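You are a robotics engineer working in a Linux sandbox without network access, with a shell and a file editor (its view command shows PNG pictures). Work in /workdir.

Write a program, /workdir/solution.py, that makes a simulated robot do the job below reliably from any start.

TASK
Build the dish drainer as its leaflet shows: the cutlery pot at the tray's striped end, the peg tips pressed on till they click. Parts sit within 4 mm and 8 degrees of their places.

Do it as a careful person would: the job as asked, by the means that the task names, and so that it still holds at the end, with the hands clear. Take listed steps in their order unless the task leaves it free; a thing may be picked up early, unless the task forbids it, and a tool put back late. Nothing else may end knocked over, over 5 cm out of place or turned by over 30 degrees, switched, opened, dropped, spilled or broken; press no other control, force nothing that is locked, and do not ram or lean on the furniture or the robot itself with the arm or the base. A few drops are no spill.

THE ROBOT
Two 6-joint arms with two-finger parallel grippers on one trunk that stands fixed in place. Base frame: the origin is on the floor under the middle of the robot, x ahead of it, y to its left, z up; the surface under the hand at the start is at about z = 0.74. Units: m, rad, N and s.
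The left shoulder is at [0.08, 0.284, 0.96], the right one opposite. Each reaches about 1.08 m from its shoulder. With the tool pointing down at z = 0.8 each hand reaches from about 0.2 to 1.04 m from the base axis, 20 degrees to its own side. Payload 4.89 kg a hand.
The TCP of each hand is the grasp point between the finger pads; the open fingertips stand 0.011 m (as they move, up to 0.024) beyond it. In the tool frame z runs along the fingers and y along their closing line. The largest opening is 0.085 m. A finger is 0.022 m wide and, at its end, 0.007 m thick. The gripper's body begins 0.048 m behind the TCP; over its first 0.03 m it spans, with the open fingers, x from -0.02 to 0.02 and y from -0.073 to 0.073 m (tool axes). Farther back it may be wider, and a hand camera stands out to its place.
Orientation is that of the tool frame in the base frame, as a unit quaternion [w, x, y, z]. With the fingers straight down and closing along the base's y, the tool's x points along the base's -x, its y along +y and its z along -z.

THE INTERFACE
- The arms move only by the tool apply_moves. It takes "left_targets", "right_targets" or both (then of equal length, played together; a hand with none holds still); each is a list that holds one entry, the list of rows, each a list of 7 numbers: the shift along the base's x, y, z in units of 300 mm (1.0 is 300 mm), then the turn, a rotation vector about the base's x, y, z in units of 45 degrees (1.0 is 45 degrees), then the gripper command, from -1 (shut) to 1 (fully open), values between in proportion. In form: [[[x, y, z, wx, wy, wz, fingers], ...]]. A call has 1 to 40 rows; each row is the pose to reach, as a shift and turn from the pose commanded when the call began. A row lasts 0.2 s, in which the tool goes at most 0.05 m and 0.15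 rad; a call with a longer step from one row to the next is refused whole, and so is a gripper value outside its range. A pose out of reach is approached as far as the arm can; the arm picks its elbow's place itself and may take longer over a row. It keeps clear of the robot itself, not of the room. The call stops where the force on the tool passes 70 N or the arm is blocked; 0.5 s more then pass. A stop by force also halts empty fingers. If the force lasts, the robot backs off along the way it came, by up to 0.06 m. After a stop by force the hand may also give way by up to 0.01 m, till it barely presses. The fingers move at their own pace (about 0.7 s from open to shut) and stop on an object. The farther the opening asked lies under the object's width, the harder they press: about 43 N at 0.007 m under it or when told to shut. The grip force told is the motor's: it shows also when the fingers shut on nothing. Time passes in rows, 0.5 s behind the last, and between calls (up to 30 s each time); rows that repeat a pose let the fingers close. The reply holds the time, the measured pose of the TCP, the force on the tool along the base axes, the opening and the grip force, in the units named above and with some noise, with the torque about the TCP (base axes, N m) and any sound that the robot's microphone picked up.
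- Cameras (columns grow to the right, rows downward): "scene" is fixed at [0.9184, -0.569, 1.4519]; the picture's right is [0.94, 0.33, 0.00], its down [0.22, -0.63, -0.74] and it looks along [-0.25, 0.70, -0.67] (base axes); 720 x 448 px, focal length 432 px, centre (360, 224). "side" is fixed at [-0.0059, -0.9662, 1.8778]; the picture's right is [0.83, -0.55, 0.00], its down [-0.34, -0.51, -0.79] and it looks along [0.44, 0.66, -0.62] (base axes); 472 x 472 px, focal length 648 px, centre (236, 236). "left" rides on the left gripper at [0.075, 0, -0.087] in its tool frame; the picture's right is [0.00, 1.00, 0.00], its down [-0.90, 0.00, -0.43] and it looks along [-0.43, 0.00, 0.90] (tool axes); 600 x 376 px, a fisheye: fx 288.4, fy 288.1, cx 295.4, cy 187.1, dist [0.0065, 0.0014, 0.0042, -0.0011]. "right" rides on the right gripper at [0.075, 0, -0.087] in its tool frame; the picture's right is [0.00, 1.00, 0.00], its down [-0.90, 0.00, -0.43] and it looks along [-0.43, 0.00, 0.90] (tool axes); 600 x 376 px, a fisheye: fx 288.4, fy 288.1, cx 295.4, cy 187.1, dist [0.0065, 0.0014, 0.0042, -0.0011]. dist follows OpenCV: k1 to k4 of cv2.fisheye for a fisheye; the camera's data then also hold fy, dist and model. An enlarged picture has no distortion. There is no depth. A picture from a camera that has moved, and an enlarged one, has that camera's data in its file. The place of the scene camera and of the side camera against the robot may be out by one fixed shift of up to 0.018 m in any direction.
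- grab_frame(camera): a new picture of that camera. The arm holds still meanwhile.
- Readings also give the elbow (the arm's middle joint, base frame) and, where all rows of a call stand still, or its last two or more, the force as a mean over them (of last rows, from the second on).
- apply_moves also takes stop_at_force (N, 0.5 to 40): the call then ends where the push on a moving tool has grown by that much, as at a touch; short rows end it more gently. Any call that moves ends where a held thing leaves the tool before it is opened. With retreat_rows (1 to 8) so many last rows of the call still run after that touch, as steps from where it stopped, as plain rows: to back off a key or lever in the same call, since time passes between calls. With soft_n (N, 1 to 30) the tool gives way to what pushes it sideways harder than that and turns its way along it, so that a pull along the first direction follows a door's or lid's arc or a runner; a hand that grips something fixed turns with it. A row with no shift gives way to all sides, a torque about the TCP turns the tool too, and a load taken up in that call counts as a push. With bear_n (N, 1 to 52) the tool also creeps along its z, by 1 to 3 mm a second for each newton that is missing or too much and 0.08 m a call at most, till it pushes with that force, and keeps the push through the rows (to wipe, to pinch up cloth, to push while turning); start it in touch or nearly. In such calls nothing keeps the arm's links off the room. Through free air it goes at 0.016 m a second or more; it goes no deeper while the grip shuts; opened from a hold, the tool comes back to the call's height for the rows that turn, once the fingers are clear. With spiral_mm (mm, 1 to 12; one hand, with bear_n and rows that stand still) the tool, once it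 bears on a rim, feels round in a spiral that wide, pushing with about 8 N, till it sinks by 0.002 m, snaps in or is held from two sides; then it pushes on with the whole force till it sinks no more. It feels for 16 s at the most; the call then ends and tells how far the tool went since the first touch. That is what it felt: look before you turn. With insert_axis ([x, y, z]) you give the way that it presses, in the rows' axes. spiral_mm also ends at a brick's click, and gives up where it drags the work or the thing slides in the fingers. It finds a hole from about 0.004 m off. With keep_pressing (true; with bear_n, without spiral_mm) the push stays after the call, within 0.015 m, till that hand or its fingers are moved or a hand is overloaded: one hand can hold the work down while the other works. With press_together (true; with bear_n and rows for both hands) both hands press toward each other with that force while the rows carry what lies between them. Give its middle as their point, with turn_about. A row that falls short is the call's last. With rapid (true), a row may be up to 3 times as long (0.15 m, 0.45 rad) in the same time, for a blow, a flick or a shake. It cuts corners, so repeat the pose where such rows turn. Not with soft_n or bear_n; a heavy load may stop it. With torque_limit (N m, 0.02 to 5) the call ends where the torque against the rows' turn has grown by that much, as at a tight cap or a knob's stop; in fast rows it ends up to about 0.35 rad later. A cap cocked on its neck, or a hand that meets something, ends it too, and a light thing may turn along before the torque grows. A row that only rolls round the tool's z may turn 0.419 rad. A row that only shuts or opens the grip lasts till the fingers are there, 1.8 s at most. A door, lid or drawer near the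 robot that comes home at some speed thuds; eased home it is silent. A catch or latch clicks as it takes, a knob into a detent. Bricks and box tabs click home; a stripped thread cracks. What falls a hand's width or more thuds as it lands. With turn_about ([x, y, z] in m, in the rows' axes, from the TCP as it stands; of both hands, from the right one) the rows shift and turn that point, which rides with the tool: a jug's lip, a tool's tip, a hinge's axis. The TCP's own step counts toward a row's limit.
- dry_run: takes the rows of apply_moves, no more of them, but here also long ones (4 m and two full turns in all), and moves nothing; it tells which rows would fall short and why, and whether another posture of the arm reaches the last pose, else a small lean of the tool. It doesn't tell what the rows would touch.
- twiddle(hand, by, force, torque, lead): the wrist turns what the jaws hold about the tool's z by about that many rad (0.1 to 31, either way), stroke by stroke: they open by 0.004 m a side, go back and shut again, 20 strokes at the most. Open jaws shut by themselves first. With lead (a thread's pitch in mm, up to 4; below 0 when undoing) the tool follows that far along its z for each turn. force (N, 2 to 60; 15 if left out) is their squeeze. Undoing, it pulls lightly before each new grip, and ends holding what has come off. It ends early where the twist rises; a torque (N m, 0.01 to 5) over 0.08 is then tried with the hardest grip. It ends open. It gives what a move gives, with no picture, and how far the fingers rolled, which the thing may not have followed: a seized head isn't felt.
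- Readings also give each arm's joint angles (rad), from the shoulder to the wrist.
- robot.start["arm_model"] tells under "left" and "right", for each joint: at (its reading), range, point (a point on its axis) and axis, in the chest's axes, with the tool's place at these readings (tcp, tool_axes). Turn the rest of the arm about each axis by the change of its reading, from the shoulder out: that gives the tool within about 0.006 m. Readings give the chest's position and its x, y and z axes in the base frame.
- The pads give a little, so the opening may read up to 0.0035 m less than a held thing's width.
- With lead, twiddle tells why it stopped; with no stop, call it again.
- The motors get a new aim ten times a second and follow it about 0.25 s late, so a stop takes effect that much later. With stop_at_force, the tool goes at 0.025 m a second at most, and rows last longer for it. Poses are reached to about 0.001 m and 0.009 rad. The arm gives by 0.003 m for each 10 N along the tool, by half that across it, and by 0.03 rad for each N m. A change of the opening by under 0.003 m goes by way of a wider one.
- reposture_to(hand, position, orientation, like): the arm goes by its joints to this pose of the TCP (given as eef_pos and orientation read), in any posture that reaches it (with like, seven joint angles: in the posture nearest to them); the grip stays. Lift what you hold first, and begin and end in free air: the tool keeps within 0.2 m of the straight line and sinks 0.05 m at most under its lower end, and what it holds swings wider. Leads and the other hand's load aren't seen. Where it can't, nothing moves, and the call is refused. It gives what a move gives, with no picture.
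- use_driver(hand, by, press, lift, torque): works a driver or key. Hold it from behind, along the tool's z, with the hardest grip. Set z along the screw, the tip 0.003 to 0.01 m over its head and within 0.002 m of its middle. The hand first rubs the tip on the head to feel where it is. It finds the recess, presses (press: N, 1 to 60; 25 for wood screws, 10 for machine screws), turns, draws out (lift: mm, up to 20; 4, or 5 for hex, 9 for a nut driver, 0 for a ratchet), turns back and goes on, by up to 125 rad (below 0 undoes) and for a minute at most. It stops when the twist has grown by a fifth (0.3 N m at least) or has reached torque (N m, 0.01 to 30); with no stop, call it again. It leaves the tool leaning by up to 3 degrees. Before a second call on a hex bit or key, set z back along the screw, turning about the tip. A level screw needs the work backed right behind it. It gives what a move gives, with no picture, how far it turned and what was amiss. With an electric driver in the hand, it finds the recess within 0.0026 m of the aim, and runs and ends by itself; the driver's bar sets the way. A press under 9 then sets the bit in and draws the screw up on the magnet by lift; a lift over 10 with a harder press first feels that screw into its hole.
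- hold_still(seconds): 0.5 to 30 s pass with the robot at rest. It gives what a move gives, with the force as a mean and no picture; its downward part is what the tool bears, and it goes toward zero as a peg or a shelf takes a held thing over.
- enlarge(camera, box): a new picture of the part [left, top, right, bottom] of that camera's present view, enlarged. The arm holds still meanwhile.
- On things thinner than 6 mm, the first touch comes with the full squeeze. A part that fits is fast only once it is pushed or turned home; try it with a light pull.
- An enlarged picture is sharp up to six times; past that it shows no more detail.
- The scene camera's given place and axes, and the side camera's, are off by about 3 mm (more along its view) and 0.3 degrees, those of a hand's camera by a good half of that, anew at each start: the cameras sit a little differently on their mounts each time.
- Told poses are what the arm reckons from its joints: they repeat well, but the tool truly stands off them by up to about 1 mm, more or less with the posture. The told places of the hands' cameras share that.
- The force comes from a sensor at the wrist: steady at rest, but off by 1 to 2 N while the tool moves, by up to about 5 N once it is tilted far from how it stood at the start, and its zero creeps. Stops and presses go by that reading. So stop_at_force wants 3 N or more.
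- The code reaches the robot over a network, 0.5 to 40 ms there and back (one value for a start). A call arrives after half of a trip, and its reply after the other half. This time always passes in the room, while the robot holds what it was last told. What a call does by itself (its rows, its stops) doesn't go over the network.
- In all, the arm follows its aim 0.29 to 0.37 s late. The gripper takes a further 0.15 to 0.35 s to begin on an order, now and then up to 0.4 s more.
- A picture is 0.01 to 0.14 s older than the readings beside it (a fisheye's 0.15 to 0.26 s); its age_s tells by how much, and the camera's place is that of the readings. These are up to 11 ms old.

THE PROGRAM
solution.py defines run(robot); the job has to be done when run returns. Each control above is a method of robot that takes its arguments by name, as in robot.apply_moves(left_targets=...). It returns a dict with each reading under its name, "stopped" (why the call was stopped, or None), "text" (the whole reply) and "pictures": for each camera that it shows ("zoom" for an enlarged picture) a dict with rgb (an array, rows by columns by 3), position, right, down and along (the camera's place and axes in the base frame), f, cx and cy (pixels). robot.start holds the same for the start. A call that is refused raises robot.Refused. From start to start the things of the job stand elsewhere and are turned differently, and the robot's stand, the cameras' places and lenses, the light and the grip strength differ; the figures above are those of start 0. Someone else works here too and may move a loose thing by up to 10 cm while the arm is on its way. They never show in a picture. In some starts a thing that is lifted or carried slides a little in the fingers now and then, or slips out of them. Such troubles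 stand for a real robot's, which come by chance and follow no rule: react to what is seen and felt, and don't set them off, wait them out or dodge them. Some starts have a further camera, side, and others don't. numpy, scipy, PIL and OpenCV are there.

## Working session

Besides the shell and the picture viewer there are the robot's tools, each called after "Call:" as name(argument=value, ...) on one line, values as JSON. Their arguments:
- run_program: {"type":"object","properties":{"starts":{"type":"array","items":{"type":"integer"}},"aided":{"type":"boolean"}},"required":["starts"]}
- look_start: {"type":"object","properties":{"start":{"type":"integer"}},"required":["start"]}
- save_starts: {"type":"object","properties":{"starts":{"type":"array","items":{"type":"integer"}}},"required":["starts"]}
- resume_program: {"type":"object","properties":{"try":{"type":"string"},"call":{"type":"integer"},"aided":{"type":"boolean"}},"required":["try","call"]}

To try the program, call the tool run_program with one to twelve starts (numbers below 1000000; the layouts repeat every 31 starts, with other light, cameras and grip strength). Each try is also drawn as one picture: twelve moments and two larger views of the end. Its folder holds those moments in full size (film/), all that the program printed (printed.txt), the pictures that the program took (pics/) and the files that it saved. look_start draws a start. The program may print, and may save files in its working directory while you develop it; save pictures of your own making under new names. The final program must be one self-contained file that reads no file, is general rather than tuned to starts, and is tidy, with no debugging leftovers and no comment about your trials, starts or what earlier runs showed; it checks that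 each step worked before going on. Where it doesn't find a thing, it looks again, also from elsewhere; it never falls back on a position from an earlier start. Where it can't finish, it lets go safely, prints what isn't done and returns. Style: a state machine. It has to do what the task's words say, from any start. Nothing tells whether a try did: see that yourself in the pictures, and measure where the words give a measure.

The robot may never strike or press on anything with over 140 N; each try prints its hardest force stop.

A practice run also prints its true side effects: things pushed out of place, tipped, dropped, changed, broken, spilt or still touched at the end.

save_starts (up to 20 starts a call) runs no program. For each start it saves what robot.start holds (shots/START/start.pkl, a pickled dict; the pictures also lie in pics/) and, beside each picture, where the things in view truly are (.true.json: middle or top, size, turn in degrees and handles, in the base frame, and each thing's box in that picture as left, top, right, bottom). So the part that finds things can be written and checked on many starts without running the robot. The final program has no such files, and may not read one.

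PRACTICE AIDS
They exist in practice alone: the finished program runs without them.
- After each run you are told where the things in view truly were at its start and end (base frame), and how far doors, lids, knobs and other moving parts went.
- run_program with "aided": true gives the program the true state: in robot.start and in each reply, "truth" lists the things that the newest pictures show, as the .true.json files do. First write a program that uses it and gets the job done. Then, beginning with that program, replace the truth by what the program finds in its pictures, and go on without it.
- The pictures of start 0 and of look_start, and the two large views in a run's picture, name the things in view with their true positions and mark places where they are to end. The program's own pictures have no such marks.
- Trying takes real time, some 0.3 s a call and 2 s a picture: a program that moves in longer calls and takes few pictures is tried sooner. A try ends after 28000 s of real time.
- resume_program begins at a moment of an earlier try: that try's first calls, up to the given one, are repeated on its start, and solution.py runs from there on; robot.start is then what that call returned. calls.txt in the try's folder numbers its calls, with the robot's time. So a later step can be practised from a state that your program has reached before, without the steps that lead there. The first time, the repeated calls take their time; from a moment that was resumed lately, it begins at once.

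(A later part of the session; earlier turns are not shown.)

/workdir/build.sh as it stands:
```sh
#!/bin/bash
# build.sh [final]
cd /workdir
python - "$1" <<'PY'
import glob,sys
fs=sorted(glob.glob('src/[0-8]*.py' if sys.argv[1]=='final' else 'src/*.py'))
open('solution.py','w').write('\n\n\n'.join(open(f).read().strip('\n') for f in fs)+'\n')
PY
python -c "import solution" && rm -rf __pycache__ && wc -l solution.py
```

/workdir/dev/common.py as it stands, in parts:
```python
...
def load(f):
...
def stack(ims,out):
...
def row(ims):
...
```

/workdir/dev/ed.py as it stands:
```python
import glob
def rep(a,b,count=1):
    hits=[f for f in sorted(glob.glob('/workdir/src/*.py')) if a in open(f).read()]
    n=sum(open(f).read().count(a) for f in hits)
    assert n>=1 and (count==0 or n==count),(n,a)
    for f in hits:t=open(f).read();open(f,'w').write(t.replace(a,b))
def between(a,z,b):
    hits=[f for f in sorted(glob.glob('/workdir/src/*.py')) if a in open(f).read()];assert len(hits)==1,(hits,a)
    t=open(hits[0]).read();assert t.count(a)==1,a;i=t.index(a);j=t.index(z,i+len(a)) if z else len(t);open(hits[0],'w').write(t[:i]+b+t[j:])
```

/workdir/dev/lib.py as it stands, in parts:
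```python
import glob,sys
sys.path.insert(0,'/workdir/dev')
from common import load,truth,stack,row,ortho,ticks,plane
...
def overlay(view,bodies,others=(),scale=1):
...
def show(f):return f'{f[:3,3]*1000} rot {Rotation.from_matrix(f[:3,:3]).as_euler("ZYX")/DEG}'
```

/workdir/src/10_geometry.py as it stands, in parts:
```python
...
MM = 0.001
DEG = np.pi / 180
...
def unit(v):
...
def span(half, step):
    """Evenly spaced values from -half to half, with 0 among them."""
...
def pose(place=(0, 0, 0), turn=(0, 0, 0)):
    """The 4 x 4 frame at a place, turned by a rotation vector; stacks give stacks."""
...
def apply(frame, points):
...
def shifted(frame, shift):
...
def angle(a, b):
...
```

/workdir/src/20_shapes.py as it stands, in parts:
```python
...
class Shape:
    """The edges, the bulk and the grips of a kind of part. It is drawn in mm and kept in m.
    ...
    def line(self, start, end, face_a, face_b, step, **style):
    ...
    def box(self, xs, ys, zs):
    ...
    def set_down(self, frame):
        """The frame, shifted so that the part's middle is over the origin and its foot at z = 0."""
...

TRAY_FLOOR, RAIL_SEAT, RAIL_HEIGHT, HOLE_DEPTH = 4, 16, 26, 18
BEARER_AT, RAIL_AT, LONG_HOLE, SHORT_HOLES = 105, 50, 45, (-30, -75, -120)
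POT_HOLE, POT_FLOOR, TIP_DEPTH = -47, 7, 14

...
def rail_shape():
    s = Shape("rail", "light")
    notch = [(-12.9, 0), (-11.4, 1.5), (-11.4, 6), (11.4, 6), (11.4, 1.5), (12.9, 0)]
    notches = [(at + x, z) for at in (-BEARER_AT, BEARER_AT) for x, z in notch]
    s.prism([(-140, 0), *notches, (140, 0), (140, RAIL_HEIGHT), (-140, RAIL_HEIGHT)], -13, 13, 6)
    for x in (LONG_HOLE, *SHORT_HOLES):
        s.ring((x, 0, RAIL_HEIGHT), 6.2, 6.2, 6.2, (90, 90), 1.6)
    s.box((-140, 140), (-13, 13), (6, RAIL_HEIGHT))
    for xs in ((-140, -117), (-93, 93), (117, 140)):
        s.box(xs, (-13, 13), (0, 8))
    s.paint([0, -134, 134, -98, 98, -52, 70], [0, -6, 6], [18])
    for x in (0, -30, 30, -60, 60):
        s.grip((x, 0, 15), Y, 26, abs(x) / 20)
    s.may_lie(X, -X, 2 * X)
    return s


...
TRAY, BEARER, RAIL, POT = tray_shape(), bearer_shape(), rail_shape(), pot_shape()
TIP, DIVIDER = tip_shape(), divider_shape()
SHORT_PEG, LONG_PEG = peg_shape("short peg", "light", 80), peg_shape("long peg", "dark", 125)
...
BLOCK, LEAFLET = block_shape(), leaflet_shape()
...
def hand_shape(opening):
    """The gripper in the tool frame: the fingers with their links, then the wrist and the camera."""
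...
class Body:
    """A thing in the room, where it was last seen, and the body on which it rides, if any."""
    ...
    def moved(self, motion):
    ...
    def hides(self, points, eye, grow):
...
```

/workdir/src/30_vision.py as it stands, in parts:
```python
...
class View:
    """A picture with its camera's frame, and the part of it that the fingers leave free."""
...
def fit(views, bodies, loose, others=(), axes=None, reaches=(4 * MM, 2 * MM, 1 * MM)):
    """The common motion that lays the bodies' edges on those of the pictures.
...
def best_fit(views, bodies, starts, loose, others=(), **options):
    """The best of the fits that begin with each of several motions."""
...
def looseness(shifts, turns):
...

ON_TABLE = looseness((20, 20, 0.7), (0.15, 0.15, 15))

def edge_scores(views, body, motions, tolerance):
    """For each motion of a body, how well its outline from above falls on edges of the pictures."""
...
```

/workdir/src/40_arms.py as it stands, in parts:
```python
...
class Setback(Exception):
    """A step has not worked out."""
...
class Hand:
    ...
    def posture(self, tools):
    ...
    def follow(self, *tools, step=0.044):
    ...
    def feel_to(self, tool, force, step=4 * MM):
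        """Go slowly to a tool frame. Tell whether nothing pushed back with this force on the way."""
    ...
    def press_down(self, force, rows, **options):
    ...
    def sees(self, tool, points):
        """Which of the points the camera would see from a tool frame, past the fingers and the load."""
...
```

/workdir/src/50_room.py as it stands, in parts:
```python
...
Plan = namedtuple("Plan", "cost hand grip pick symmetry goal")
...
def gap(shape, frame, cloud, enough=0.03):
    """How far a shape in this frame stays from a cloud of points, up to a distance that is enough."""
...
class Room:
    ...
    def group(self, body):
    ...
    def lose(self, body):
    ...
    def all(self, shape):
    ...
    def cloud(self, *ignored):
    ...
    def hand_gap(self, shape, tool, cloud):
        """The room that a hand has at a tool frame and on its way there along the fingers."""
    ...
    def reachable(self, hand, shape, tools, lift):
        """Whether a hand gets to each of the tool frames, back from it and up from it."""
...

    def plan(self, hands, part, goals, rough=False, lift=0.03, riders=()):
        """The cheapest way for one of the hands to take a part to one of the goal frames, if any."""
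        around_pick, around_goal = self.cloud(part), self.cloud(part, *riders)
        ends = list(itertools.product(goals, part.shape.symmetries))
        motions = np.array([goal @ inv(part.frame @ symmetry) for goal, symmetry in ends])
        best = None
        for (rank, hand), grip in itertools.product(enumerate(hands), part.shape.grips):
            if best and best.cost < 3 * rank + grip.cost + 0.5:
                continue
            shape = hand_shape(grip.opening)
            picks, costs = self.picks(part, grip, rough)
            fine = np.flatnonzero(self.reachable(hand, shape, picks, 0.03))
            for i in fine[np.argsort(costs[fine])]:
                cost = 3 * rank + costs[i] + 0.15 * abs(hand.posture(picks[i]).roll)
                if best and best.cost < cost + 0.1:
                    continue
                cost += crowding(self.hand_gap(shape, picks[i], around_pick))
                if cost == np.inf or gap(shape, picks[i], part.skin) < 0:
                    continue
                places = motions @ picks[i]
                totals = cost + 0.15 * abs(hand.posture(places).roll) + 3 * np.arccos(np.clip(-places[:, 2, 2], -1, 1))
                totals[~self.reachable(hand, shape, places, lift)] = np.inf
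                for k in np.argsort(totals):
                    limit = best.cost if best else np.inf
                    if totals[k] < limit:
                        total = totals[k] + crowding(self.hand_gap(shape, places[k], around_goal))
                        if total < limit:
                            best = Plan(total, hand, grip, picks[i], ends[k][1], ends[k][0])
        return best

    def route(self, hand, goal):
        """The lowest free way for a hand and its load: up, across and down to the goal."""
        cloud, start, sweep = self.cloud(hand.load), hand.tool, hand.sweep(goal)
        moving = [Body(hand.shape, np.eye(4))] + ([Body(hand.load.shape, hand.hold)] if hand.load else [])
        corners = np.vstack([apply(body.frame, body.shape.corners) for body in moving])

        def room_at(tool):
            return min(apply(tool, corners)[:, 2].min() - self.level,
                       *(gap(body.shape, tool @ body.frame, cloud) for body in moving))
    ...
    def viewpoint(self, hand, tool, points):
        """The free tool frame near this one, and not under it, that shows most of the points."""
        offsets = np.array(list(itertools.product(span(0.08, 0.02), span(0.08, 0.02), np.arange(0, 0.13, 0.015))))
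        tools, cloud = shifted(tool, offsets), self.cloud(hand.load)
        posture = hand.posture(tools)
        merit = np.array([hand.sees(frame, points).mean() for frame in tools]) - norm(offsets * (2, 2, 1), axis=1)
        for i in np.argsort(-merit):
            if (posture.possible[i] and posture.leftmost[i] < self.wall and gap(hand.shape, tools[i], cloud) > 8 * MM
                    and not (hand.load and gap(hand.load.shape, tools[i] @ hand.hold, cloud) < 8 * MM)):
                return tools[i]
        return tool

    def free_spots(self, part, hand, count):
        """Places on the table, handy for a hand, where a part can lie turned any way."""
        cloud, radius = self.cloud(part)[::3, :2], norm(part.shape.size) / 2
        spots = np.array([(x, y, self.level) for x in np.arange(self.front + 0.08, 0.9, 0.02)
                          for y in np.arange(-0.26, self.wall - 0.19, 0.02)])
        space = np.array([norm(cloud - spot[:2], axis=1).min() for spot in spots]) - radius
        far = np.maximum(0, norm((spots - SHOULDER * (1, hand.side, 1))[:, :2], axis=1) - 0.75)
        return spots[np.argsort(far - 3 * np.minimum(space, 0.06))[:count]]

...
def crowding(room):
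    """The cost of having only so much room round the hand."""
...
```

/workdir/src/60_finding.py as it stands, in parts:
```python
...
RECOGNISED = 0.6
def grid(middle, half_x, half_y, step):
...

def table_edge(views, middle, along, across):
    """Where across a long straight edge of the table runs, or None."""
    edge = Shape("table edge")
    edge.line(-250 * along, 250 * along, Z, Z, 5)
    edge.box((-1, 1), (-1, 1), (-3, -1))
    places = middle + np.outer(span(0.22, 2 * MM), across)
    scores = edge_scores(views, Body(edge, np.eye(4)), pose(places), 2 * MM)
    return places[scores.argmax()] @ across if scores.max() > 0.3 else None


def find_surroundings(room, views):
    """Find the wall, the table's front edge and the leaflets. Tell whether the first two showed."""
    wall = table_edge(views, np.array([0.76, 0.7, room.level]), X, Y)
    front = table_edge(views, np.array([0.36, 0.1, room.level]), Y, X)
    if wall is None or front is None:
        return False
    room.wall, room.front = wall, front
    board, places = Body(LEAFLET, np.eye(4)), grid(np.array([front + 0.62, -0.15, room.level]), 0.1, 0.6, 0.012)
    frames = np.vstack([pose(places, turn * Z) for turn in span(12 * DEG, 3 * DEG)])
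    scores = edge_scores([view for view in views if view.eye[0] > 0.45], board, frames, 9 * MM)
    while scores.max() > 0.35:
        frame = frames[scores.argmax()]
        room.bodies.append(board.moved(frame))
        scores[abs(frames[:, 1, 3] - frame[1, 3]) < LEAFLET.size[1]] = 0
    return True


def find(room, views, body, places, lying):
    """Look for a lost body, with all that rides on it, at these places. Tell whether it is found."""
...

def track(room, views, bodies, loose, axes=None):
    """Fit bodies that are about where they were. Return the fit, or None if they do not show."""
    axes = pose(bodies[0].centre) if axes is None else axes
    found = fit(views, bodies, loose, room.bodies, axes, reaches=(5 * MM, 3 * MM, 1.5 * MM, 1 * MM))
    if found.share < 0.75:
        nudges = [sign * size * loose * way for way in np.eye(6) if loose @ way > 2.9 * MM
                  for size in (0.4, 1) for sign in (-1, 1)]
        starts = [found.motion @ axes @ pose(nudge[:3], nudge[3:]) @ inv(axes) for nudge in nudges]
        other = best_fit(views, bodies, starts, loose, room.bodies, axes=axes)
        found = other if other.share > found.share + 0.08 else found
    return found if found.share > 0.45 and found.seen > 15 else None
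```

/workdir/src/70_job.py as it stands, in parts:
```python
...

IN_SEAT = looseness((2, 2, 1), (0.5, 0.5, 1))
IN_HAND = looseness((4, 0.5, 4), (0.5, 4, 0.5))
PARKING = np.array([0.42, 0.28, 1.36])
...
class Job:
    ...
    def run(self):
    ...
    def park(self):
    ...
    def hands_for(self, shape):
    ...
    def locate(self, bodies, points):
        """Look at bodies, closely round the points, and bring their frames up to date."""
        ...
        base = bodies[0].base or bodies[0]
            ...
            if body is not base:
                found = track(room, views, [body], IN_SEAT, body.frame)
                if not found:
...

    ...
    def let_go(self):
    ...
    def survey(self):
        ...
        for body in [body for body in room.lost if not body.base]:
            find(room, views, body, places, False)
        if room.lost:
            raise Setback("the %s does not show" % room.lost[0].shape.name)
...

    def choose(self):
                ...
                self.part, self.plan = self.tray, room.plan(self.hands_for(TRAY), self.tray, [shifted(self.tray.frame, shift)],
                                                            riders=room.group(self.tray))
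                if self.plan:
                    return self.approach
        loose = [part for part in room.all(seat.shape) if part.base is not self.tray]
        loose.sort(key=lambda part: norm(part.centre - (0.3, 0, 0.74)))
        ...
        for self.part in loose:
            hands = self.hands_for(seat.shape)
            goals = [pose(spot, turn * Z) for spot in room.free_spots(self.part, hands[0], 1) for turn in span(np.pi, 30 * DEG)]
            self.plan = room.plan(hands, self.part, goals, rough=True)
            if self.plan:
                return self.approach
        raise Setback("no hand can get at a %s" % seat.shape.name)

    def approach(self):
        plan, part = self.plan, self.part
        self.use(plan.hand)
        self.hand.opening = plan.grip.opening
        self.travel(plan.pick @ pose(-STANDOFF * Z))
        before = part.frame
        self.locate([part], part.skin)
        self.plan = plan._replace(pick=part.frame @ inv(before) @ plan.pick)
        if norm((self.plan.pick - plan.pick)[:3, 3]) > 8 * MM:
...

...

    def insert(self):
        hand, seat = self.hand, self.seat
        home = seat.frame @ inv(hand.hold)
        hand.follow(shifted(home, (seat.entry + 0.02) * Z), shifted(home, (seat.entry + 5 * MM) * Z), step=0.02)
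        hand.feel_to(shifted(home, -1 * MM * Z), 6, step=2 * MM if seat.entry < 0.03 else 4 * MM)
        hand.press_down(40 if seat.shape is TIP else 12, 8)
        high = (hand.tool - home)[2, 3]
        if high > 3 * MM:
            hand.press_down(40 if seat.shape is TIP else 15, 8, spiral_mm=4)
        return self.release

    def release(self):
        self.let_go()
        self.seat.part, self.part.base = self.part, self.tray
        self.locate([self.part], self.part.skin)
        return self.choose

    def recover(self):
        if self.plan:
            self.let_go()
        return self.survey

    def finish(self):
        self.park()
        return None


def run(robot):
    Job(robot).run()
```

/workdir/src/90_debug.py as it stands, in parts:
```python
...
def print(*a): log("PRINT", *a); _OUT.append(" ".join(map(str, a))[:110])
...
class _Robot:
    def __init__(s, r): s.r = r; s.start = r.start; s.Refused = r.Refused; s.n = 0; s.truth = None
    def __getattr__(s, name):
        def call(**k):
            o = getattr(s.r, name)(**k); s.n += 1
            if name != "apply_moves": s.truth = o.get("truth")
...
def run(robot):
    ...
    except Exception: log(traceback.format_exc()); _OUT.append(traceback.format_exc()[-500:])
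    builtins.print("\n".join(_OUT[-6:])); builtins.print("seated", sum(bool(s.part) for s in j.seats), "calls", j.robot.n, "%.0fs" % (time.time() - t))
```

```bash
cd /workdir && cat >> dev/lib.py <<'EOF'
SH={s.name:s for s in(TRAY,BEARER,RAIL,POT,TIP,DIVIDER,SHORT_PEG,LONG_PEG,BLOCK,LEAFLET)}
def rundir(r):return glob.glob(f'/workdir/runs/{r}')[0] if 'start' in r else sorted(glob.glob(f'/workdir/runs/*_start{r}'))[-1]
def vload(r,n):
    p,f,c=pickle.load(open(f'{rundir(r)}/v{n:03d}.pkl','rb'));p['rgb']=cv2.imdecode(p['rgb'],1);return View(p,f,c)
def unpack(l):return [Body(SH[n],f) for n,f in l]
def tracks(r):return pickle.load(open(rundir(r)+'/tracks.pkl','rb'))
EOF
cat > dev/tr.py <<'EOF'
# tr.py RUN scale idx[f]...  -> view/a.png ; suffix f = fisheye view
import sys;sys.path.insert(0,'/workdir/dev')
from lib import *
r=sys.argv[1];sc=float(sys.argv[2]);T=tracks(r);ims=[]
for a in sys.argv[3:]:
    if ':' in a:r,a=a.split(':');T=tracks(r)
    t=T[int(a.rstrip('f'))];v=vload(r,t[0][0 if a.endswith('f') else -1]);B=unpack(t[1]);O=unpack(t[2])
    if t[5]:B=[b.moved(t[5][0]) for b in B]
    im=overlay(v,B,O,sc);cv2.putText(im,r+':'+a,(4,16),0,0.55,(255,0,255),1);ims.append(im)
n=int(1850/(600*sc));stack([row(ims[i:i+n]) for i in range(0,len(ims),n)],'a')
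EOF
grep -E "^[A-Z]|track|room" runs/007_start16/log.txt | awk '/^[A-Z]/{s=substr($1,1,3);next}{print s,$0}' | sed 's/  */ /g;s/track//;s/share //' | cut -c1-130 | sed -n '1,4p;20,75p'
```

```text
SUR room 0.74 0.694 0.16199999999999998
APP #0 v14 tray(1) 0.97 n364 d[0.4 0.6 0.5] t[-0.1 0.1 0. ] -> [679.9 129.4 741.3] r[-160.8 -0.1 -0.1]
DRA #1 v16 tray(1) 0.97 n369 d[ 0.4 0.2 -0.4] t[ 0. 0. -0.] -> [540.5 98.7 740.9] r[-160.8 -0.1 -0.1]
APP #2 v18 bearer(1) 0.88 n364 d[-0.5 0.9 0.3] t[ 0. -0. -0.1] -> [587.1 536.1 741.3] r[45.9 0.1 0. ]
REL #18 v37 rail(1) 1.00 n298 d[-0.2 -0. -0.2] t[-0.1 0.2 -0.1] -> [524.2 145.7 757.1] r[-160.7 0. -0.1]
APP #19 v39 rail(1) 1.00 n304 d[ 0.4 0.7 -0. ] t[ 0. -0. -0.2] -> [686.8 360.5 741.4] r[-0.8 0. 0. ]
CAR #20 v40 rail(1) 0.98 n106 d[ 0.1 -0.3 -0.2] t[-0. 0.2 0. ] -> [576. -29. 912.6] r[-161.1 -0.1 0.2]
CAR #21 v42 tray(4) 0.94 n1231 d[ 0.4 -0.1 0.1] t[-0. 0.1 0. ] -> [540.1 98.7 740.4] r[-160.9 -0. -0. ]
CAR #22 v42 bearer(1) 0.85 n378 d[-0. -0.6 0.7] t[-0.5 -0.3 0. ] -> [640.4 132.5 745.1] r[-71.1 -0.7 0.3]
CAR #23 v42 bearer(1) 0.89 n242 d[ 0.3 -0.2 -0. ] t[-0.3 0.1 0.1] -> [440.9 63.6 745. ] r[-70.7 -0.6 -0.2]
REL #24 v44 tray(5) 0.96 n998 d[-0.4 0.3 -0.4] t[-0. 0.2 -0.1] -> [539.6 99.1 739.9] r[-160.9 -0.2 -0.1]
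REL #25 v44 rail(1) 1.00 n298 d[0.1 0.1 0.5] t[ 0. -0.1 0.1] -> [556.4 50.8 757.1] r[-161.1 -0.2 0. ]
APP #26 v46 peg block(10) 0.96 n806 d[0.3 0.5 0.2] t[ 0.1 0.1 -0.1] -> [751.8 -81.7 741.1] r[ 0. 0.1 -0. ]
APP #27 v46 long peg(1) 0.95 n248 d[ 0.1 0. -0. ] t[-0. 0. 0.] -> [801.9 -57.8 745. ] r[ 0. 0.1 -0. ]
CAR #28 v47 long peg(1) 0.95 n120 d[-0. -0.3 0.2] t[-0.1 0. -0. ] -> [480.6 130.3 818.5] r[-0.1 0.5 -0.2]
CAR #29 v49 tray(5) 0.97 n806 d[ 0. -0.3 -0.3] t[ 0. -0.1 0.1] -> [539.7 98.8 739.6] r[-160.9 -0.1 -0.1]
CAR #30 v49 rail(1) 1.00 n205 d[-0.3 -0.3 0.5] t[-0. 0.1 -0.1] -> [523.9 145.3 757. ] r[-160.8 -0.2 -0.1]
REL #31 v51 tray(6) 0.95 n1032 d[0.6 0.3 0. ] t[ 0.2 -0.1 0. ] -> [540.3 99.1 739.6] r[-160.8 0.1 -0.2]
REL #32 v51 long peg(1) 0.94 n252 d[ 0.1 -0.1 -0.1] t[-0.1 -0.1 -0. ] -> [483.3 132.1 766.8] r[-0.1 -0.4 0.3]
APP #33 v53 peg block(9) 0.97 n655 d[-0.1 0.2 0.2] t[-0.1 0.1 -0.2] -> [751.7 -81.6 741.3] r[-0.2 0.1 -0.1]
APP #34 v53 long peg(1) 0.99 n248 d[ 0. 0. -0.] t[ 0. 0. -0.] -> [ 801.7 -105.7 745.2] r[-0.2 0.1 -0.1]
CAR #35 v54 long peg(1) 0.95 n120 d[ 0.3 -0.2 0.1] t[-0. -0.1 0. ] -> [514.9 35.6 832.9] r[-0.3 0.1 -0.1]
CAR #36 v56 tray(6) 0.98 n703 d[-0.5 -0.4 -0. ] t[-0.2 -0. 0. ] -> [539.9 98.7 739.6] r[-160.8 0. -0. ]
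CAR #37 v56 rail(1) 1.00 n140 d[-0.3 0.1 0.3] t[-0. 0.1 0. ] -> [556.4 50.6 757.1] r[-161. -0.1 0.1]
REL #38 v58 tray(7) 0.98 n985 d[0.3 0.1 0.2] t[0.2 0. 0.1] -> [540.1 98.8 739.8] r[-160.7 0.1 -0.2]
REL #39 v58 long peg(1) 0.98 n250 d[ 0.1 -0. -0.1] t[-0. 0. -0.] -> [516.2 36.4 766.7] r[ 0.3 -0.5 0.2]
APP #40 v60 pot(1) 0.99 n594 d[0.3 0.2 1.3] t[0. 0. 0.1] -> [ 724.6 -210.4 740.1] r[112.9 0. 0.1]
CAR #41 v61 pot(1) 0.98 n233 d[-0.1 0. -0.1] t[-0. -0.1 -0. ] -> [414.9 68.8 912.4] r[-160.8 0.4 -0. ]
CAR #42 v63 tray(7) 0.96 n1508 d[ 0.5 -0.3 0.4] t[-0. -0.1 -0. ] -> [540.6 98.6 740.2] r[-160.7 0.2 -0.1]
CAR #43 v63 long peg(1) 0.89 n120 d[-0.3 0.2 -0. ] t[0. 0.2 0. ] -> [482.9 131.6 767.2] r[ 0. -0.3 0.2]
CAR #44 v63 long peg(1) 0.99 n242 d[-0. -0. -0.1] t[0. 0. 0.] -> [516.6 36.2 767.1] r[ 0.3 -0.6 0.1]
REL #45 v65 tray(8) 0.86 n1723 d[-0.3 0.5 -0.1] t[ 0. 0. -0.1] -> [540.2 99. 740.2] r[-160.8 0.1 -0.2]
REL #46 v65 pot(1) 0.97 n514 d[ 0.2 -0.8 0.3] t[-0.1 0. 0. ] -> [454.4 68.3 782.2] r[-161.4 0. 0.1]
APP #47 v67 tip(1) 0.95 n186 d[0.6 0.7 0.3] t[-0. -0. -0.] -> [509.4 -52.2 741. ] r[-0. -0. 0.]
CAR #48 v68 tip(1) 1.00 n62 d[ 0.2 -0.5 -0.1] t[ 0.1 -0.1 -0. ] -> [482.3 131.2 927.4] r[-0.3 0. 0.1]
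CAR #49 v70 tray(8) 0.94 n1149 d[-0.4 0. 0. ] t[ 0.2 0.2 -0.1] -> [539.8 99.1 740.2] r[-160.9 -0. -0.4]
CAR #50 v70 long peg(1) 0.97 n206 d[ 0.3 -0.3 -0.2] t[-0.4 -0. -0. ] -> [482.7 131.5 767.3] r[-0.1 -0.1 0. ]
REL #51 v72 tray(9) None
SUR room 0.74 0.694 0.16199999999999998
APP #52 v80 tip(1) 0.99 n184 d[0.5 0.6 0.4] t[-0. -0. -0.] -> [ 613.4 -160.3 740.9] r[-0. -0. -0.]
CAR #53 v81 tip(1) 0.95 n57 d[0.4 0.4 2.3] t[-0. -0.4 0. ] -> [515.6 36.1 929.2] r[ 0.1 -0.2 0.2]
CAR #54 v83 tray(9) 0.97 n1102 d[0.1 0.5 0.5] t[0.2 0.1 0.3] -> [540.2 98.9 740.4] r[-160.7 0.1 -0.2]
CAR #55 v83 long peg(1) 1.00 n212 d[ 0.2 -0.1 -0.1] t[-0.1 0. -0. ] -> [516.5 36.3 767.1] r[ 0.3 -0.5 0.1]
REL #56 v85 tray(10) 0.49 n1155 d[-0.2 -0.1 -0.4] t[ 0.1 0.1 -0.1] -> [540. 98.9 740. ] r[-160.8 0. -0.3]
REL #57 v85 tip(1) 0.66 n120 d[ 5.6 -0.9 1. ] t[-0.2 0.1 -0. ] -> [523.3 36.6 867.7] r[-0.4 -0.7 0. ]
APP #58 v87 peg block(8) 0.99 n834 d[ 0.3 -0.3 0.3] t[-0.1 -0.1 0.1] -> [752. -81.9 741.6] r[-0.1 0. -0.2]
APP #59 v87 divider(1) 1.00 n178 d[ 0. -0.1 0.2] t[ 0. -0.1 -0.1] -> [857.1 -82.1 745.7] r[89.9 0.2 -0. ]
CAR #60 v88 divider(1) 0.94 n70 d[0.2 0. 0.3] t[-0.2 0.4 0. ] -> [455.1 87.2 887.5] r[-161.3 -0.3 0.2]
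CAR #61 v90 tray(10) 0.68 n1551 d[0. 0.1 0.4] t[-0. -0.1 -0. ] -> [540. 99. 740.3] r[-160.8 0.1 -0.3]
CAR #62 v90 pot(1) 0.91 n434 d[-0. 0.1 -0.2] t[0. 0.1 0.1] -> [454.1 68.3 782.3] r[-161.3 -0.1 -0. ]
REL #63 v92 tray(11) 0.81 n835 d[ 0.7 1.1 -0.9] t[ 0.2 -0.1 0.2] -> [540.7 100.1 739.5] r[-160.6 0.2 -0.5]
REL #64 v92 divider(1) 1.00 n102 d[-2.1 -0.8 -0.1] t[-0. -0.2 -0.4] -> [453.5 69. 791.6] r[-161.4 0.1 -0.1]
APP #65 v94 peg block(7) 0.98 n581 d[-0.5 -0.5 -0.2] t[ 0. 0. -0.1] -> [751.5 -82.4 741.4] r[-0.1 0.1 -0.2]
APP #66 v94 short peg(1) 0.98 n176 d[0. 0.1 0. ] t[ 0.1 0. -0. ] -> [651.5 -58. 745.4] r[-0.1 0.1 -0.1]
CAR #67 v95 short peg(1) 0.88 n87 d[-0.8 -1.4 1.3] t[-1.1 1. -0. ] -> [551.6 154.2 819.8] r[-0. 0.8 -0.9]
CAR #68 v97 tray(11) 0.83 n773 d[ 0.7 -0.6 0.5] t[-0.3 -0.2 -0.4] -> [541.4 99.5 740. ] r[-161. 0.3 -0.1]
CAR #69 v97 rail(1) 1.00 n169 d[ 0.2 0.2 -0.1] t[-0.1 0. -0.1] -> [525.8 146.2 757.4] r[-161. 0.2 -0.1]
REL #70 v99 tray(12) 0.50 n1019 d[-0.9 0.4 0.6] t[-0.1 -0.2 0.3] -> [540.5 99.9 740.6] r[-160.7 0.5 0.1]
REL #71 v99 short peg(1) 0.46 n204 d[-1.5 -0.8 -0.3] t[-0.5 -0.7 -0. ] -> [552.3 155.7 782.7] r[-0.2 -1.2 -0.5]
APP #72 v101 peg block(6) 0.98 n491 d[ 0.4 0.3 -0.4] t[ 0.1 -0. 0.1] -> [751.8 -82. 741. ] r[-0.1 0.1 -0.1]
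```

```bash
cd /workdir && python dev/tr.py 16 1 28 30 48 51 67 69
```

```text
(no output)
```

View /workdir/view/a.png

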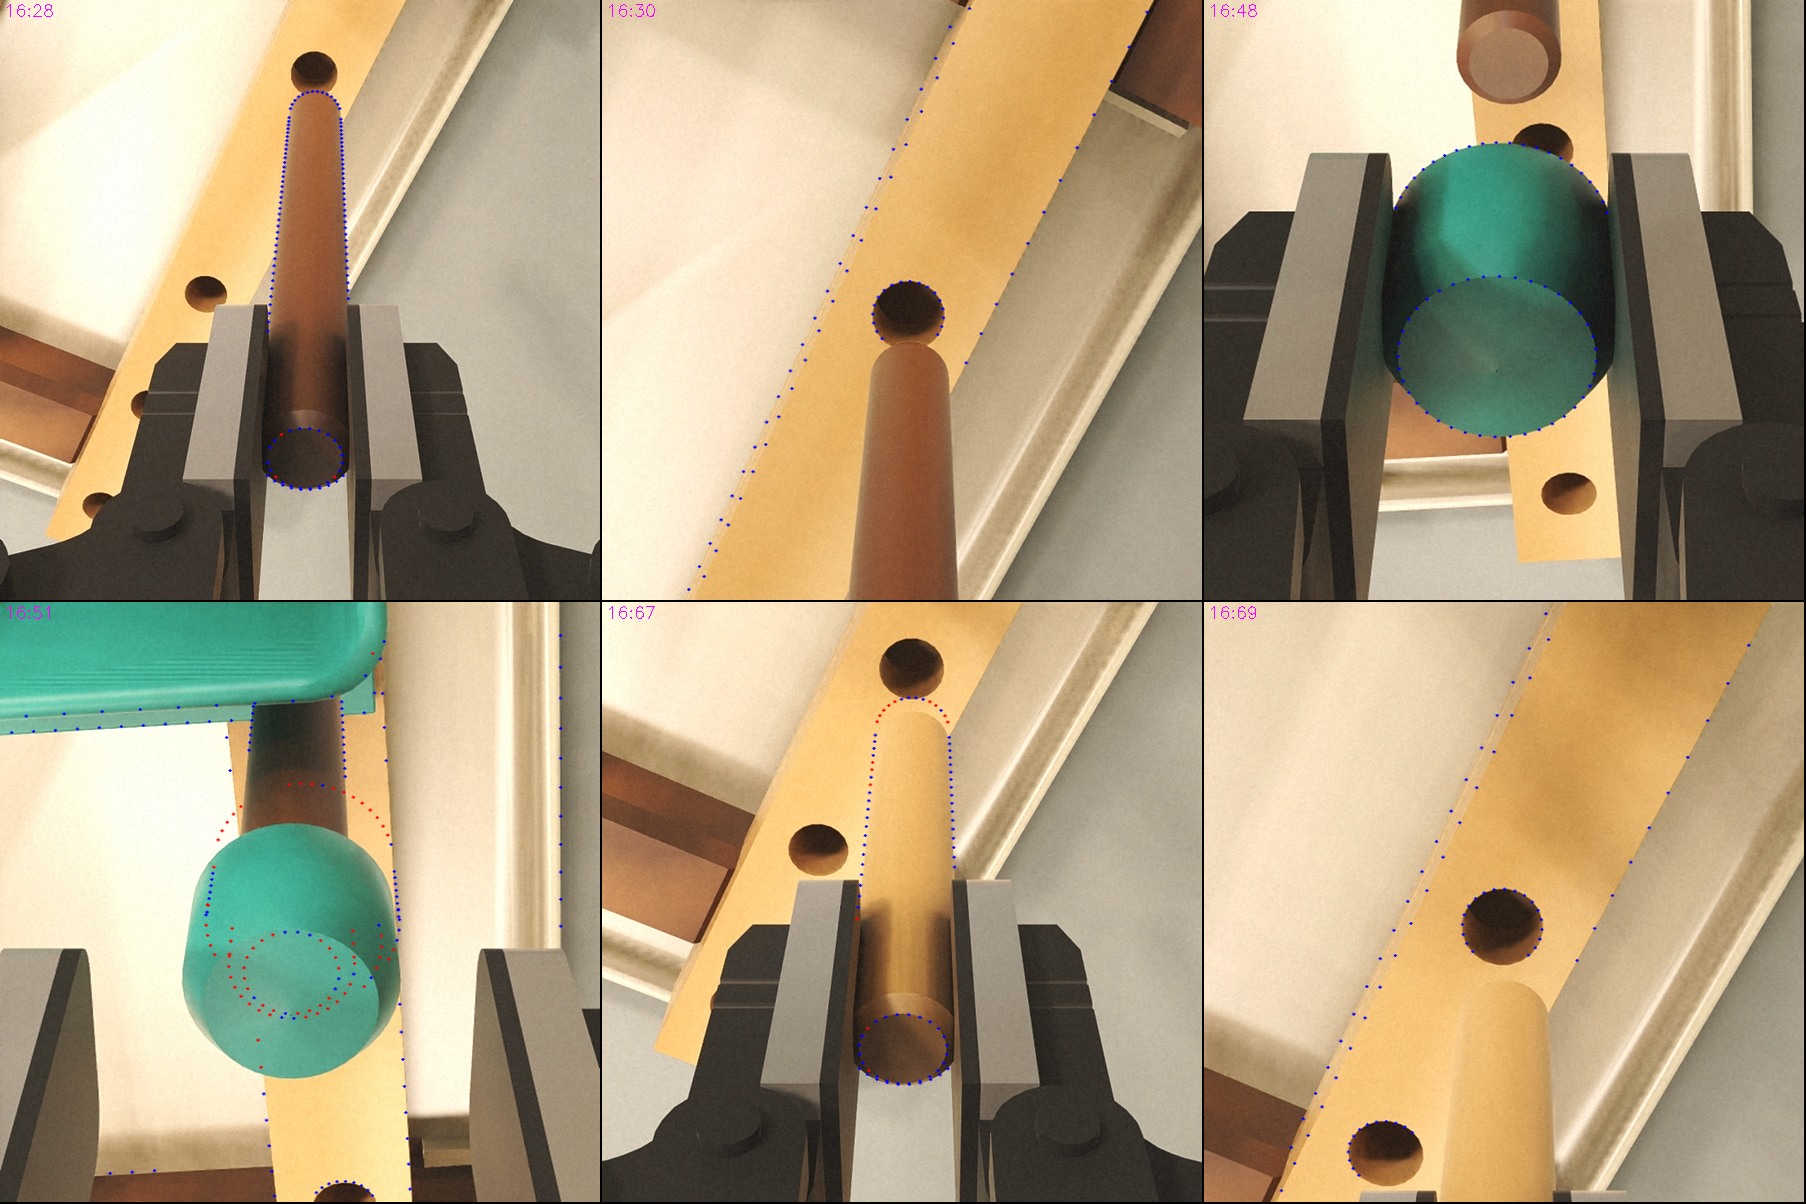

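```bash
cd /workdir && cat > /tmp/t.py <<'EOF'
import sys,time;sys.path.insert(0,'/workdir/dev')
from lib import *
V=[vload('16',n) for n in range(7,13)]
stack([row([v.lens['rgb'][:,:,::-1] for v in V[:3]]),row([v.lens['rgb'][:,:,::-1]//np.where(v.free,1,2)[...,None].astype(np.uint8) for v in V[3:]])],'a')
e=Shape('e');e.line(-400*Y,400*Y,Z,Z,5);e.box((-1,1),(-1,1),(-3,-1))
pl=np.array([.36,.1,.74])+np.outer(span(.22,.002),X);s=edge_scores(V,Body(e,np.eye(4)),pose(pl),.002)
print([(round(pl[i,0],3),round(float(s[i]),2)) for i in range(1,len(s)-1) if s[i]>.15 and s[i]>=max(s[i-1],s[i+1])])
EOF
python /tmp/t.py; grep -E "find|plan" runs/007_start16/log.txt | cut -c1-110 | head -14; sed -n '20,26p' runs/007_start16/calls.txt | cut -c1-150
```

```text
[(np.float64(0.144), 0.37), (np.float64(0.162), 0.73), (np.float64(0.33), 0.68)]
   find v12 tray True [679.5 128.8 740.8] r[-160.8    0.    -0.1] 1.8s
   find v12 peg block True [751.5 -82.3 740.9] r[ 0.1 -0.1 -0.1] 4.2s
   find v12 pot True [ 724.3 -210.7  738.8] r[112.8   0.    0.1] 1.3s
   find v12 rail True [673.8 304.1 741.5] r[-1.7  0.   0.1] 2.8s
   find v12 rail True [686.4 359.8 741.5] r[-0.7  0.1  0. ] 2.6s
   find v12 bearer True [587.6 535.2 741. ] r[46.1  0.1 -0. ] 1.0s
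   find v12 bearer True [781.9 509.3 740.6] r[8.1 0.  0. ] 0.9s
   find v12 tip True [508.9 -52.9 740.7] r[-0.  0.  0.] 0.3s
   find v12 tip True [ 612.9 -160.9  740.5] r[-0. -0.  0.] 0.3s
   plan tray left cost 0.3 grip [-148.5    0.    15. ] tilt 0 relay False 0.0s goal [539.5  98.8 740.8] r[-160
   plan bearer left cost 0.2 grip [ 0.  0. 19.] tilt 0 relay False 0.0s goal [639.6 133.2 744.7] r[-70.8   0. 
   plan bearer left cost 0.1 grip [ 0.  0. 19.] tilt 0 relay False 0.0s goal [441.2  64.2 744.7] r[-70.7   0. 
   plan rail left cost 0.4 grip [ 0.  0. 15.] tilt 0 relay False 0.0s goal [524.2 145.8 756.9] r[-160.8    0. 
   plan rail left cost 0.4 grip [ 0.  0. 15.] tilt 0 relay False 0.0s goal [556.2  51.5 756.7] r[-160.9    0. 
20 30.8 s grab_frame
21 34.3 s apply_moves
22 34.3 s grab_frame
23 39.2 s apply_moves
24 43.1 s apply_moves
25 43.1 s grab_frame
26 46.7 s apply_moves
```

View /workdir/view/a.png

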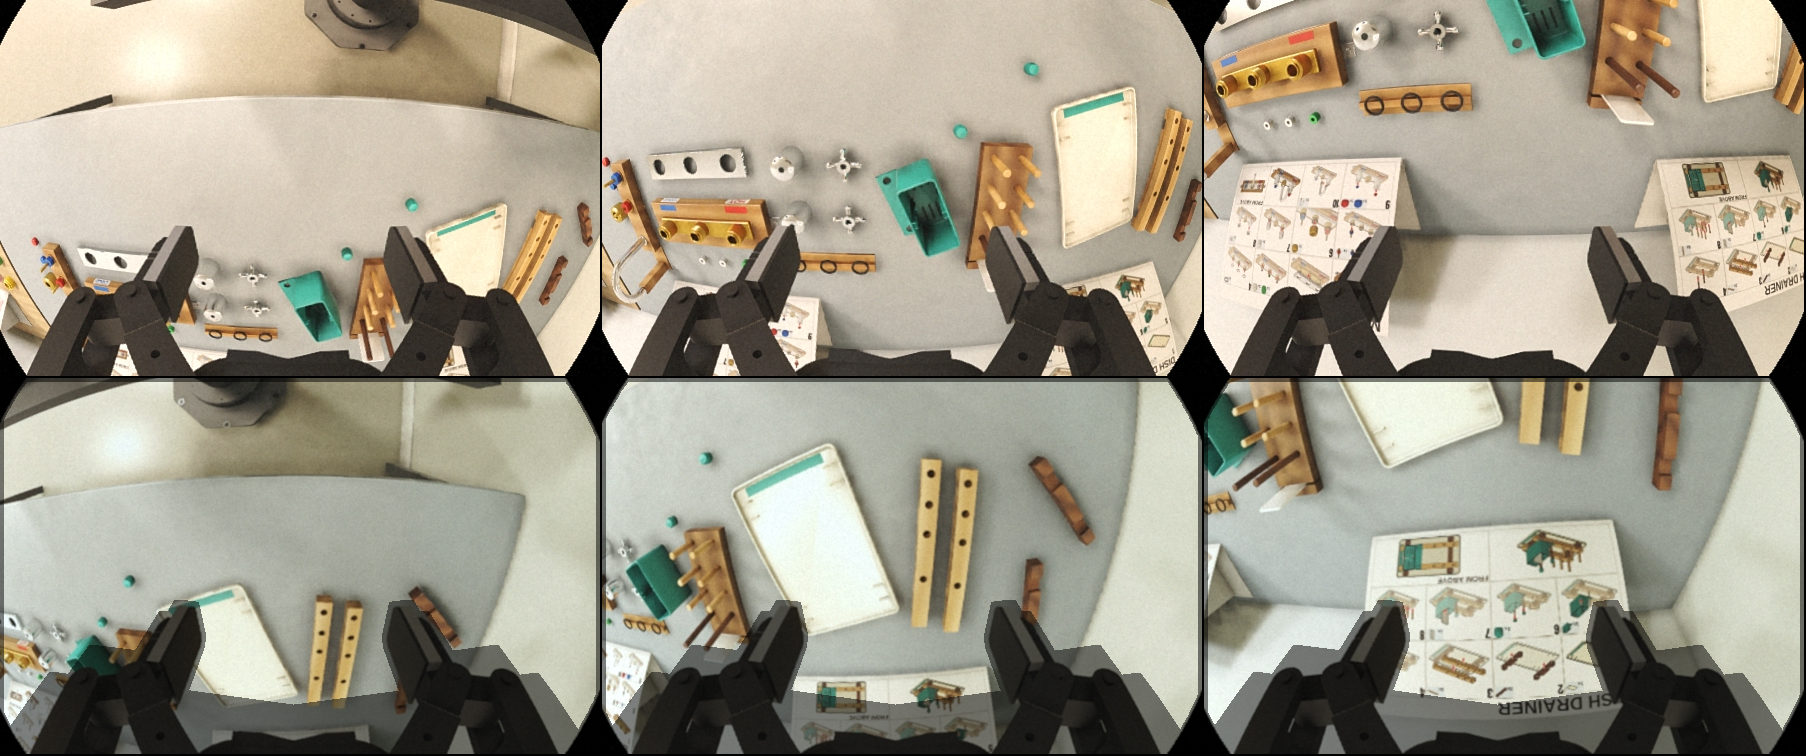

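```bash
cd /workdir && cat > /tmp/e.py <<'EOF'
import sys;sys.path.insert(0,'/workdir/dev')
from ed import *
rep("= 4, 16, 26, 18","= 4, 16, 26, 16");rep("= -47, 7, 14","= -47, 6, 11")
between("def table_edge(","def find_surroundings",'''def table_edge(views, start, along, outward):
    """The first point, going outward from the start, on a long straight edge of the table, or None."""
    edge = Shape("table edge")
    edge.line(-along / MM, along / MM, Z, Z, 5)
    edge.box((-1, 1), (-1, 1), (-3, -1))
    places = start + np.outer(np.arange(0, 0.42, 2 * MM), outward)
    scores = edge_scores(views, Body(edge, np.eye(4)), pose(places), 2 * MM)
    first = np.argmax(scores > 0.72 * scores.max())
    return places[first + scores[first:first + 4].argmax()] if scores.max() > 0.3 else None


''')
between("    wall = table_edge(","    frames = np.vstack",'''    wall = table_edge(views, np.array([0.76, 0.48, room.level]), 0.3 * X, Y)
    front = table_edge(views, np.array([0.6, 0.05, room.level]), 0.45 * Y, -X)
    if wall is None or front is None:
        return False
    room.wall, room.front = wall[1], front[0]
    board = Body(LEAFLET, np.eye(4))
    places = grid(np.array([room.front + 0.62, -0.2, room.level]), 0.1, 0.6, 0.012)
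''')
between("def track(","",'''def track(room, views, bodies, loose, axes=None):
    """Fit bodies that are about where they were. Return the fit, or None if they do not show."""
    axes = pose(bodies[0].centre) if axes is None else axes
    found = fit(views, bodies, loose, room.bodies, axes, reaches=(2 * MM, 1.5 * MM, 1 * MM))
    nudges = [size * loose * way for way in np.eye(6) if loose @ way > (3 * DEG if way[3:].any() else 3 * MM)
              for size in (-0.5, 0.5, -1, 1, -2, 2)]
    for good_enough, tries in ((0.92, [np.zeros(6)]), (0.75, nudges)):
        if found.share < good_enough:
            starts = [axes @ pose(nudge[:3], nudge[3:]) @ inv(axes) for nudge in tries]
            other = best_fit(views, bodies, starts, loose, room.bodies, axes=axes, reaches=(6 * MM, 3 * MM, 1.5 * MM, 1 * MM))
            found = other if other.share > found.share + 0.05 else found
    return found if found.share > RECOGNISED and found.seen > 15 else None
''')
rep("IN_HAND = looseness((4, 0.5, 4), (0.5, 4, 0.5))","IN_HAND = looseness((4, 0.2, 4), (0.2, 4, 0.2))")
rep("ON_TABLE = looseness((20, 20, 0.7), (0.15, 0.15, 15))","ON_TABLE = looseness((10, 10, 0.3), (0.005, 0.005, 8))")
rep("IN_SEAT = looseness((2, 2, 1), (0.5, 0.5, 1))","IN_SEAT = looseness((1, 1, 0.2), (0.01, 0.01, 1))\nIN_HOLE = looseness((0.2, 0.2, 0.2), (1, 1, 0.01))")
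rep("[body], IN_SEAT, body.frame)","[body], IN_HOLE if body.shape.size[2] > 0.075 and body.shape is not POT else IN_SEAT, body.frame)")
rep('''        merit = np.array([hand.sees(frame, points).mean() for frame in tools]) - norm(offsets * (2, 2, 1), axis=1)
''','''        merit = np.array([hand.sees(frame, points).mean() for frame in tools]) - norm(offsets * (2, 2, 1), axis=1)
        if hand.load and hand.load.shape.round:
            foot = apply(hand.hold, 6 * MM * np.array([X, Y, -X, -Y]))
            behind = foot + unit(foot - hand.mount[:3, 3])
            for body in self.bodies:
                if body.base and body.shape.colour == hand.load.shape.colour:
                    merit -= [0.2 * body.hides(apply(frame, behind), apply(frame, hand.mount[:3, 3]), 2 * MM).mean()
                              for frame in tools]
''')
between("    def insert(self):","def run(robot):\n    Job",'''    def insert(self):
        hand, seat = self.hand, self.seat
        home = seat.frame @ inv(hand.hold)
        hand.follow(shifted(home, (seat.entry + 0.02) * Z), shifted(home, (seat.entry + 5 * MM) * Z), step=0.02)
        if hand.feel_to(shifted(home, (seat.entry - 6 * MM) * Z), 5, step=1.5 * MM):
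            hand.feel_to(shifted(home, -1.5 * MM * Z), 10, step=2 * MM if seat.entry < 0.03 else 4.5 * MM)
        high = (hand.tool - home)[2, 3]
        if high > 3 * MM:
            hand.follow(shifted(home, (seat.entry + 0.02) * Z), step=8 * MM)
            raise Setback("the %s stopped %.0f mm too high" % (seat.shape.name, high / MM))
        if seat.shape is TIP:
            hand.press_down(12, 4)
        return self.release

    def release(self):
        self.let_go()
        self.seat.part, self.part.base = self.part, self.tray
        self.locate([self.part], self.part.skin)
        self.setbacks = 0
        return self.choose

    def recover(self):
        hand = self.hand
        if hand.load and hand.width > self.plan.grip.width - 3 * MM:
            return self.carry
        if hand.load:
            self.room.lose(hand.load)
        if self.plan:
            self.let_go()
        return self.survey

    def finish(self):
        self.park()
        return None


''')
rep("            find(room, views, body, places, False)\n","            find(room, views, body, places, self.plan is not None)\n        if not self.plan and not room.lost:\n            room.level = np.median([body.frame[2, 3] for body in room.bodies if not body.base])\n")
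rep('''            o = getattr(s.r, name)(**k); s.n += 1''','''            t = time.time(); o = getattr(s.r, name)(**k); s.n += 1; s.t[name] = s.t.get(name, 0) + time.time() - t''')
rep("s.n = 0; s.truth = None","s.n = 0; s.truth = None; s.t = {}")
rep('''"%.0fs" % (time.time() - t))''','''"%.0fs" % (time.time() - t), {k[:4]: round(v) for k, v in j.robot.t.items()})''')
between("        loose = [part for part in room.all","    def approach",'''        hands = self.hands_for(seat.shape)
        loose = [part for part in room.all(seat.shape) if part.base is not self.tray]
        loose.sort(key=lambda part: norm(part.centre - (0.3, 0, 0.74)))
        for self.part in loose:
            self.plan = room.plan(hands, self.part, [seat.frame], lift=seat.entry + 0.03, limit=9)
            if self.plan:
                return self.approach
        self.relaying = True
        for self.part in loose:
            self.plan = room.relay(hands, self.part, seat)
            if self.plan:
                return self.approach
        raise Setback("no hand can get at a %s" % seat.shape.name)

''')
between("    def plan(self, hands","    def route",'''    def plan(self, hands, part, goals, rough=False, lift=0.03, limit=25):
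        """The cheapest way for one of the hands to take a part to one of the goal frames, if any."""
        around_pick, around_goal, own = self.cloud(part), self.cloud(*self.group(part)), part.skin
        ends = list(itertools.product(goals, part.shape.symmetries))
        motions = np.array([goal @ inv(part.frame @ symmetry) for goal, symmetry in ends])
        best = None
        for (rank, hand), grip in itertools.product(enumerate(hands), part.shape.grips):
            if 3 * rank + grip.cost > limit:
                continue
            shape = hand_shape(grip.opening)
            picks, costs = self.picks(part, grip, rough)
            costs += 3 * rank + 0.15 * abs(hand.posture(picks).roll)
            costs[~self.reachable(hand, shape, picks, 0.03)] = np.inf
            for i in np.argsort(costs):
                if costs[i] > limit:
                    break
                cost = costs[i] + crowding(self.hand_gap(shape, picks[i], around_pick))
                if cost > limit or gap(shape, picks[i], own) < 1 * MM:
                    continue
                places = motions @ picks[i]
                totals = cost + 0.15 * abs(hand.posture(places).roll) + 3 * angle(places[:, :3, 2], -Z)
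                totals[~self.reachable(hand, shape, places, lift)] = np.inf
                for k in np.argsort(totals):
                    if totals[k] > limit:
                        break
                    total = totals[k] + crowding(self.hand_gap(shape, places[k], around_goal))
                    if total < limit:
                        best, limit = Plan(total, hand, grip, picks[i], ends[k][1], ends[k][0]), total - 0.1
        return best

    def relay(self, hands, part, seat):
        """A plan to lay a part down on a free spot, turned so that it can go to its seat from there."""
        now, spot = part.frame, self.free_spot(part, hands[0])
        goals, handy = pose(spot, np.outer(np.arange(12) * 30 * DEG, Z)) @ part.shape.set_down(np.eye(4)), []
        for part.frame in goals:
            if self.plan(hands, part, [seat.frame], lift=seat.entry + 0.03, limit=4):
                handy.append(part.frame)
        part.frame = now
        return self.plan(hands, part, handy, rough=True) if handy else None or self.plan(hands, part, goals, rough=True)

''')
rep("return self.plan(hands, part, handy, rough=True) if handy else None or self.plan(hands, part, goals, rough=True)","return (handy and self.plan(hands, part, handy, rough=True)) or self.plan(hands, part, goals, rough=True)")
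rep('''    def free_spots(self, part, hand, count):
        """Places on''','''    def free_spot(self, part, hand):
        """A place on''')
rep("spots[np.argsort(far - 3 * np.minimum(space, 0.06))[:count]]","spots[np.argmin(far + 0.1 * norm(spots - part.centre, axis=1) - 3 * np.minimum(space, 0.04))]")
rep(''',
                                                            riders=room.group(self.tray))''',")")
rep('''    for x in (0, -30, 30, -60, 60):
        s.grip((x, 0, 15), Y, 26, abs(x) / 20)
''','''    for x in (0, -30, 30, -60, 60):
        s.grip((x, 0, 15), Y, 26, abs(x) / 20)
''')
EOF
python /tmp/e.py; ./build.sh; export OMP_NUM_THREADS=1 OPENBLAS_NUM_THREADS=1; (timeout 550 python dev/sim.py "(0,7,9)" > /tmp/o0 2>&1 & timeout 550 python dev/sim.py "(18,19,27)" > /tmp/o1 2>&1; wait); sort -n /tmp/o0 /tmp/o1 | cut -c1-250
```

```text
1410 solution.py
0 3 tray[-22.  -2.] bear:l30°c6 rail:r30°c11 RELAY rail:l0°c0 RELAY rail:l0°c0 RELAY rail:l0°c0 RELAY rail:l0°c0 RELAY rail:l0°c0 RELAY rail:l0°c0 RELAY rail:l0°c0 RELAY rail:l0°c0 RELAY rail:l0°c0 RELAY rail:l0°c0 RELAY rail:l0°c0 RELAY rail:l0°c0 R
7 16 tray[-20.  -6.] bear:l30°c5 RELAY rail:l25°c9 divi:r30°c5 9s
9 16 tray[-20.  -3.] RELAY bear:l18°c7 RELAY rail:l0°c0 rail:l10°c5 RELAY rail:l27°c11 long:r10°c2 divi:r38°c6 7s
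18 16 tray[-18.   0.] bear:l10°c2 rail:r38°c12 divi:r10°c2 9s
19 16 tray[-22.  -7.] bear:l20°c5 RELAY rail:l15°c6 divi:r10°c2 9s
27 16 tray[-16.  -1.] bear:l20°c5 rail:r10°c7 rail:r45°c14 pot:r20°c4 divi:r30°c5 9sTraceback (most recent call last):
  File "/tmp/e.py", line 24, in <module>
    between("def track(","",'''def track(room, views, bodies, loose, axes=None):
    ~~~~~~~^^^^^^^^^^^^^^^^^^^^^^^^^^^^^^^^^^^^^^^^^^^^^^^^^^^^^^^^^^^^^^^^^^^^^
        """Fit bodies that are about where they were. Return the fit, or None if they do not show."""
        ^^^^^^^^^^^^^^^^^^^^^^^^^^^^^^^^^^^^^^^^^^^^^^^^^^^^^^^^^^^^^^^^^^^^^^^^^^^^^^^^^^^^^^^^^^^^^
    ...<9 lines>...
        return found if found.share > RECOGNISED and found.seen > 15 else None
        ^^^^^^^^^^^^^^^^^^^^^^^^^^^^^^^^^^^^^^^^^^^^^^^^^^^^^^^^^^^^^^^^^^^^^^
    ''')
    ^^^^
  File "/workdir/dev/ed.py", line 8, in between
    hits=[f for f in sorted(glob.glob('/workdir/src/*.py')) if a in open(f).read()];assert len(hits)==1,(hits,a)
                                                                                           ^^^^^^^^^^^^
AssertionError: (['/workdir/src/60_finding.py', '/workdir/src/90_debug.py'], 'def track(')
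```

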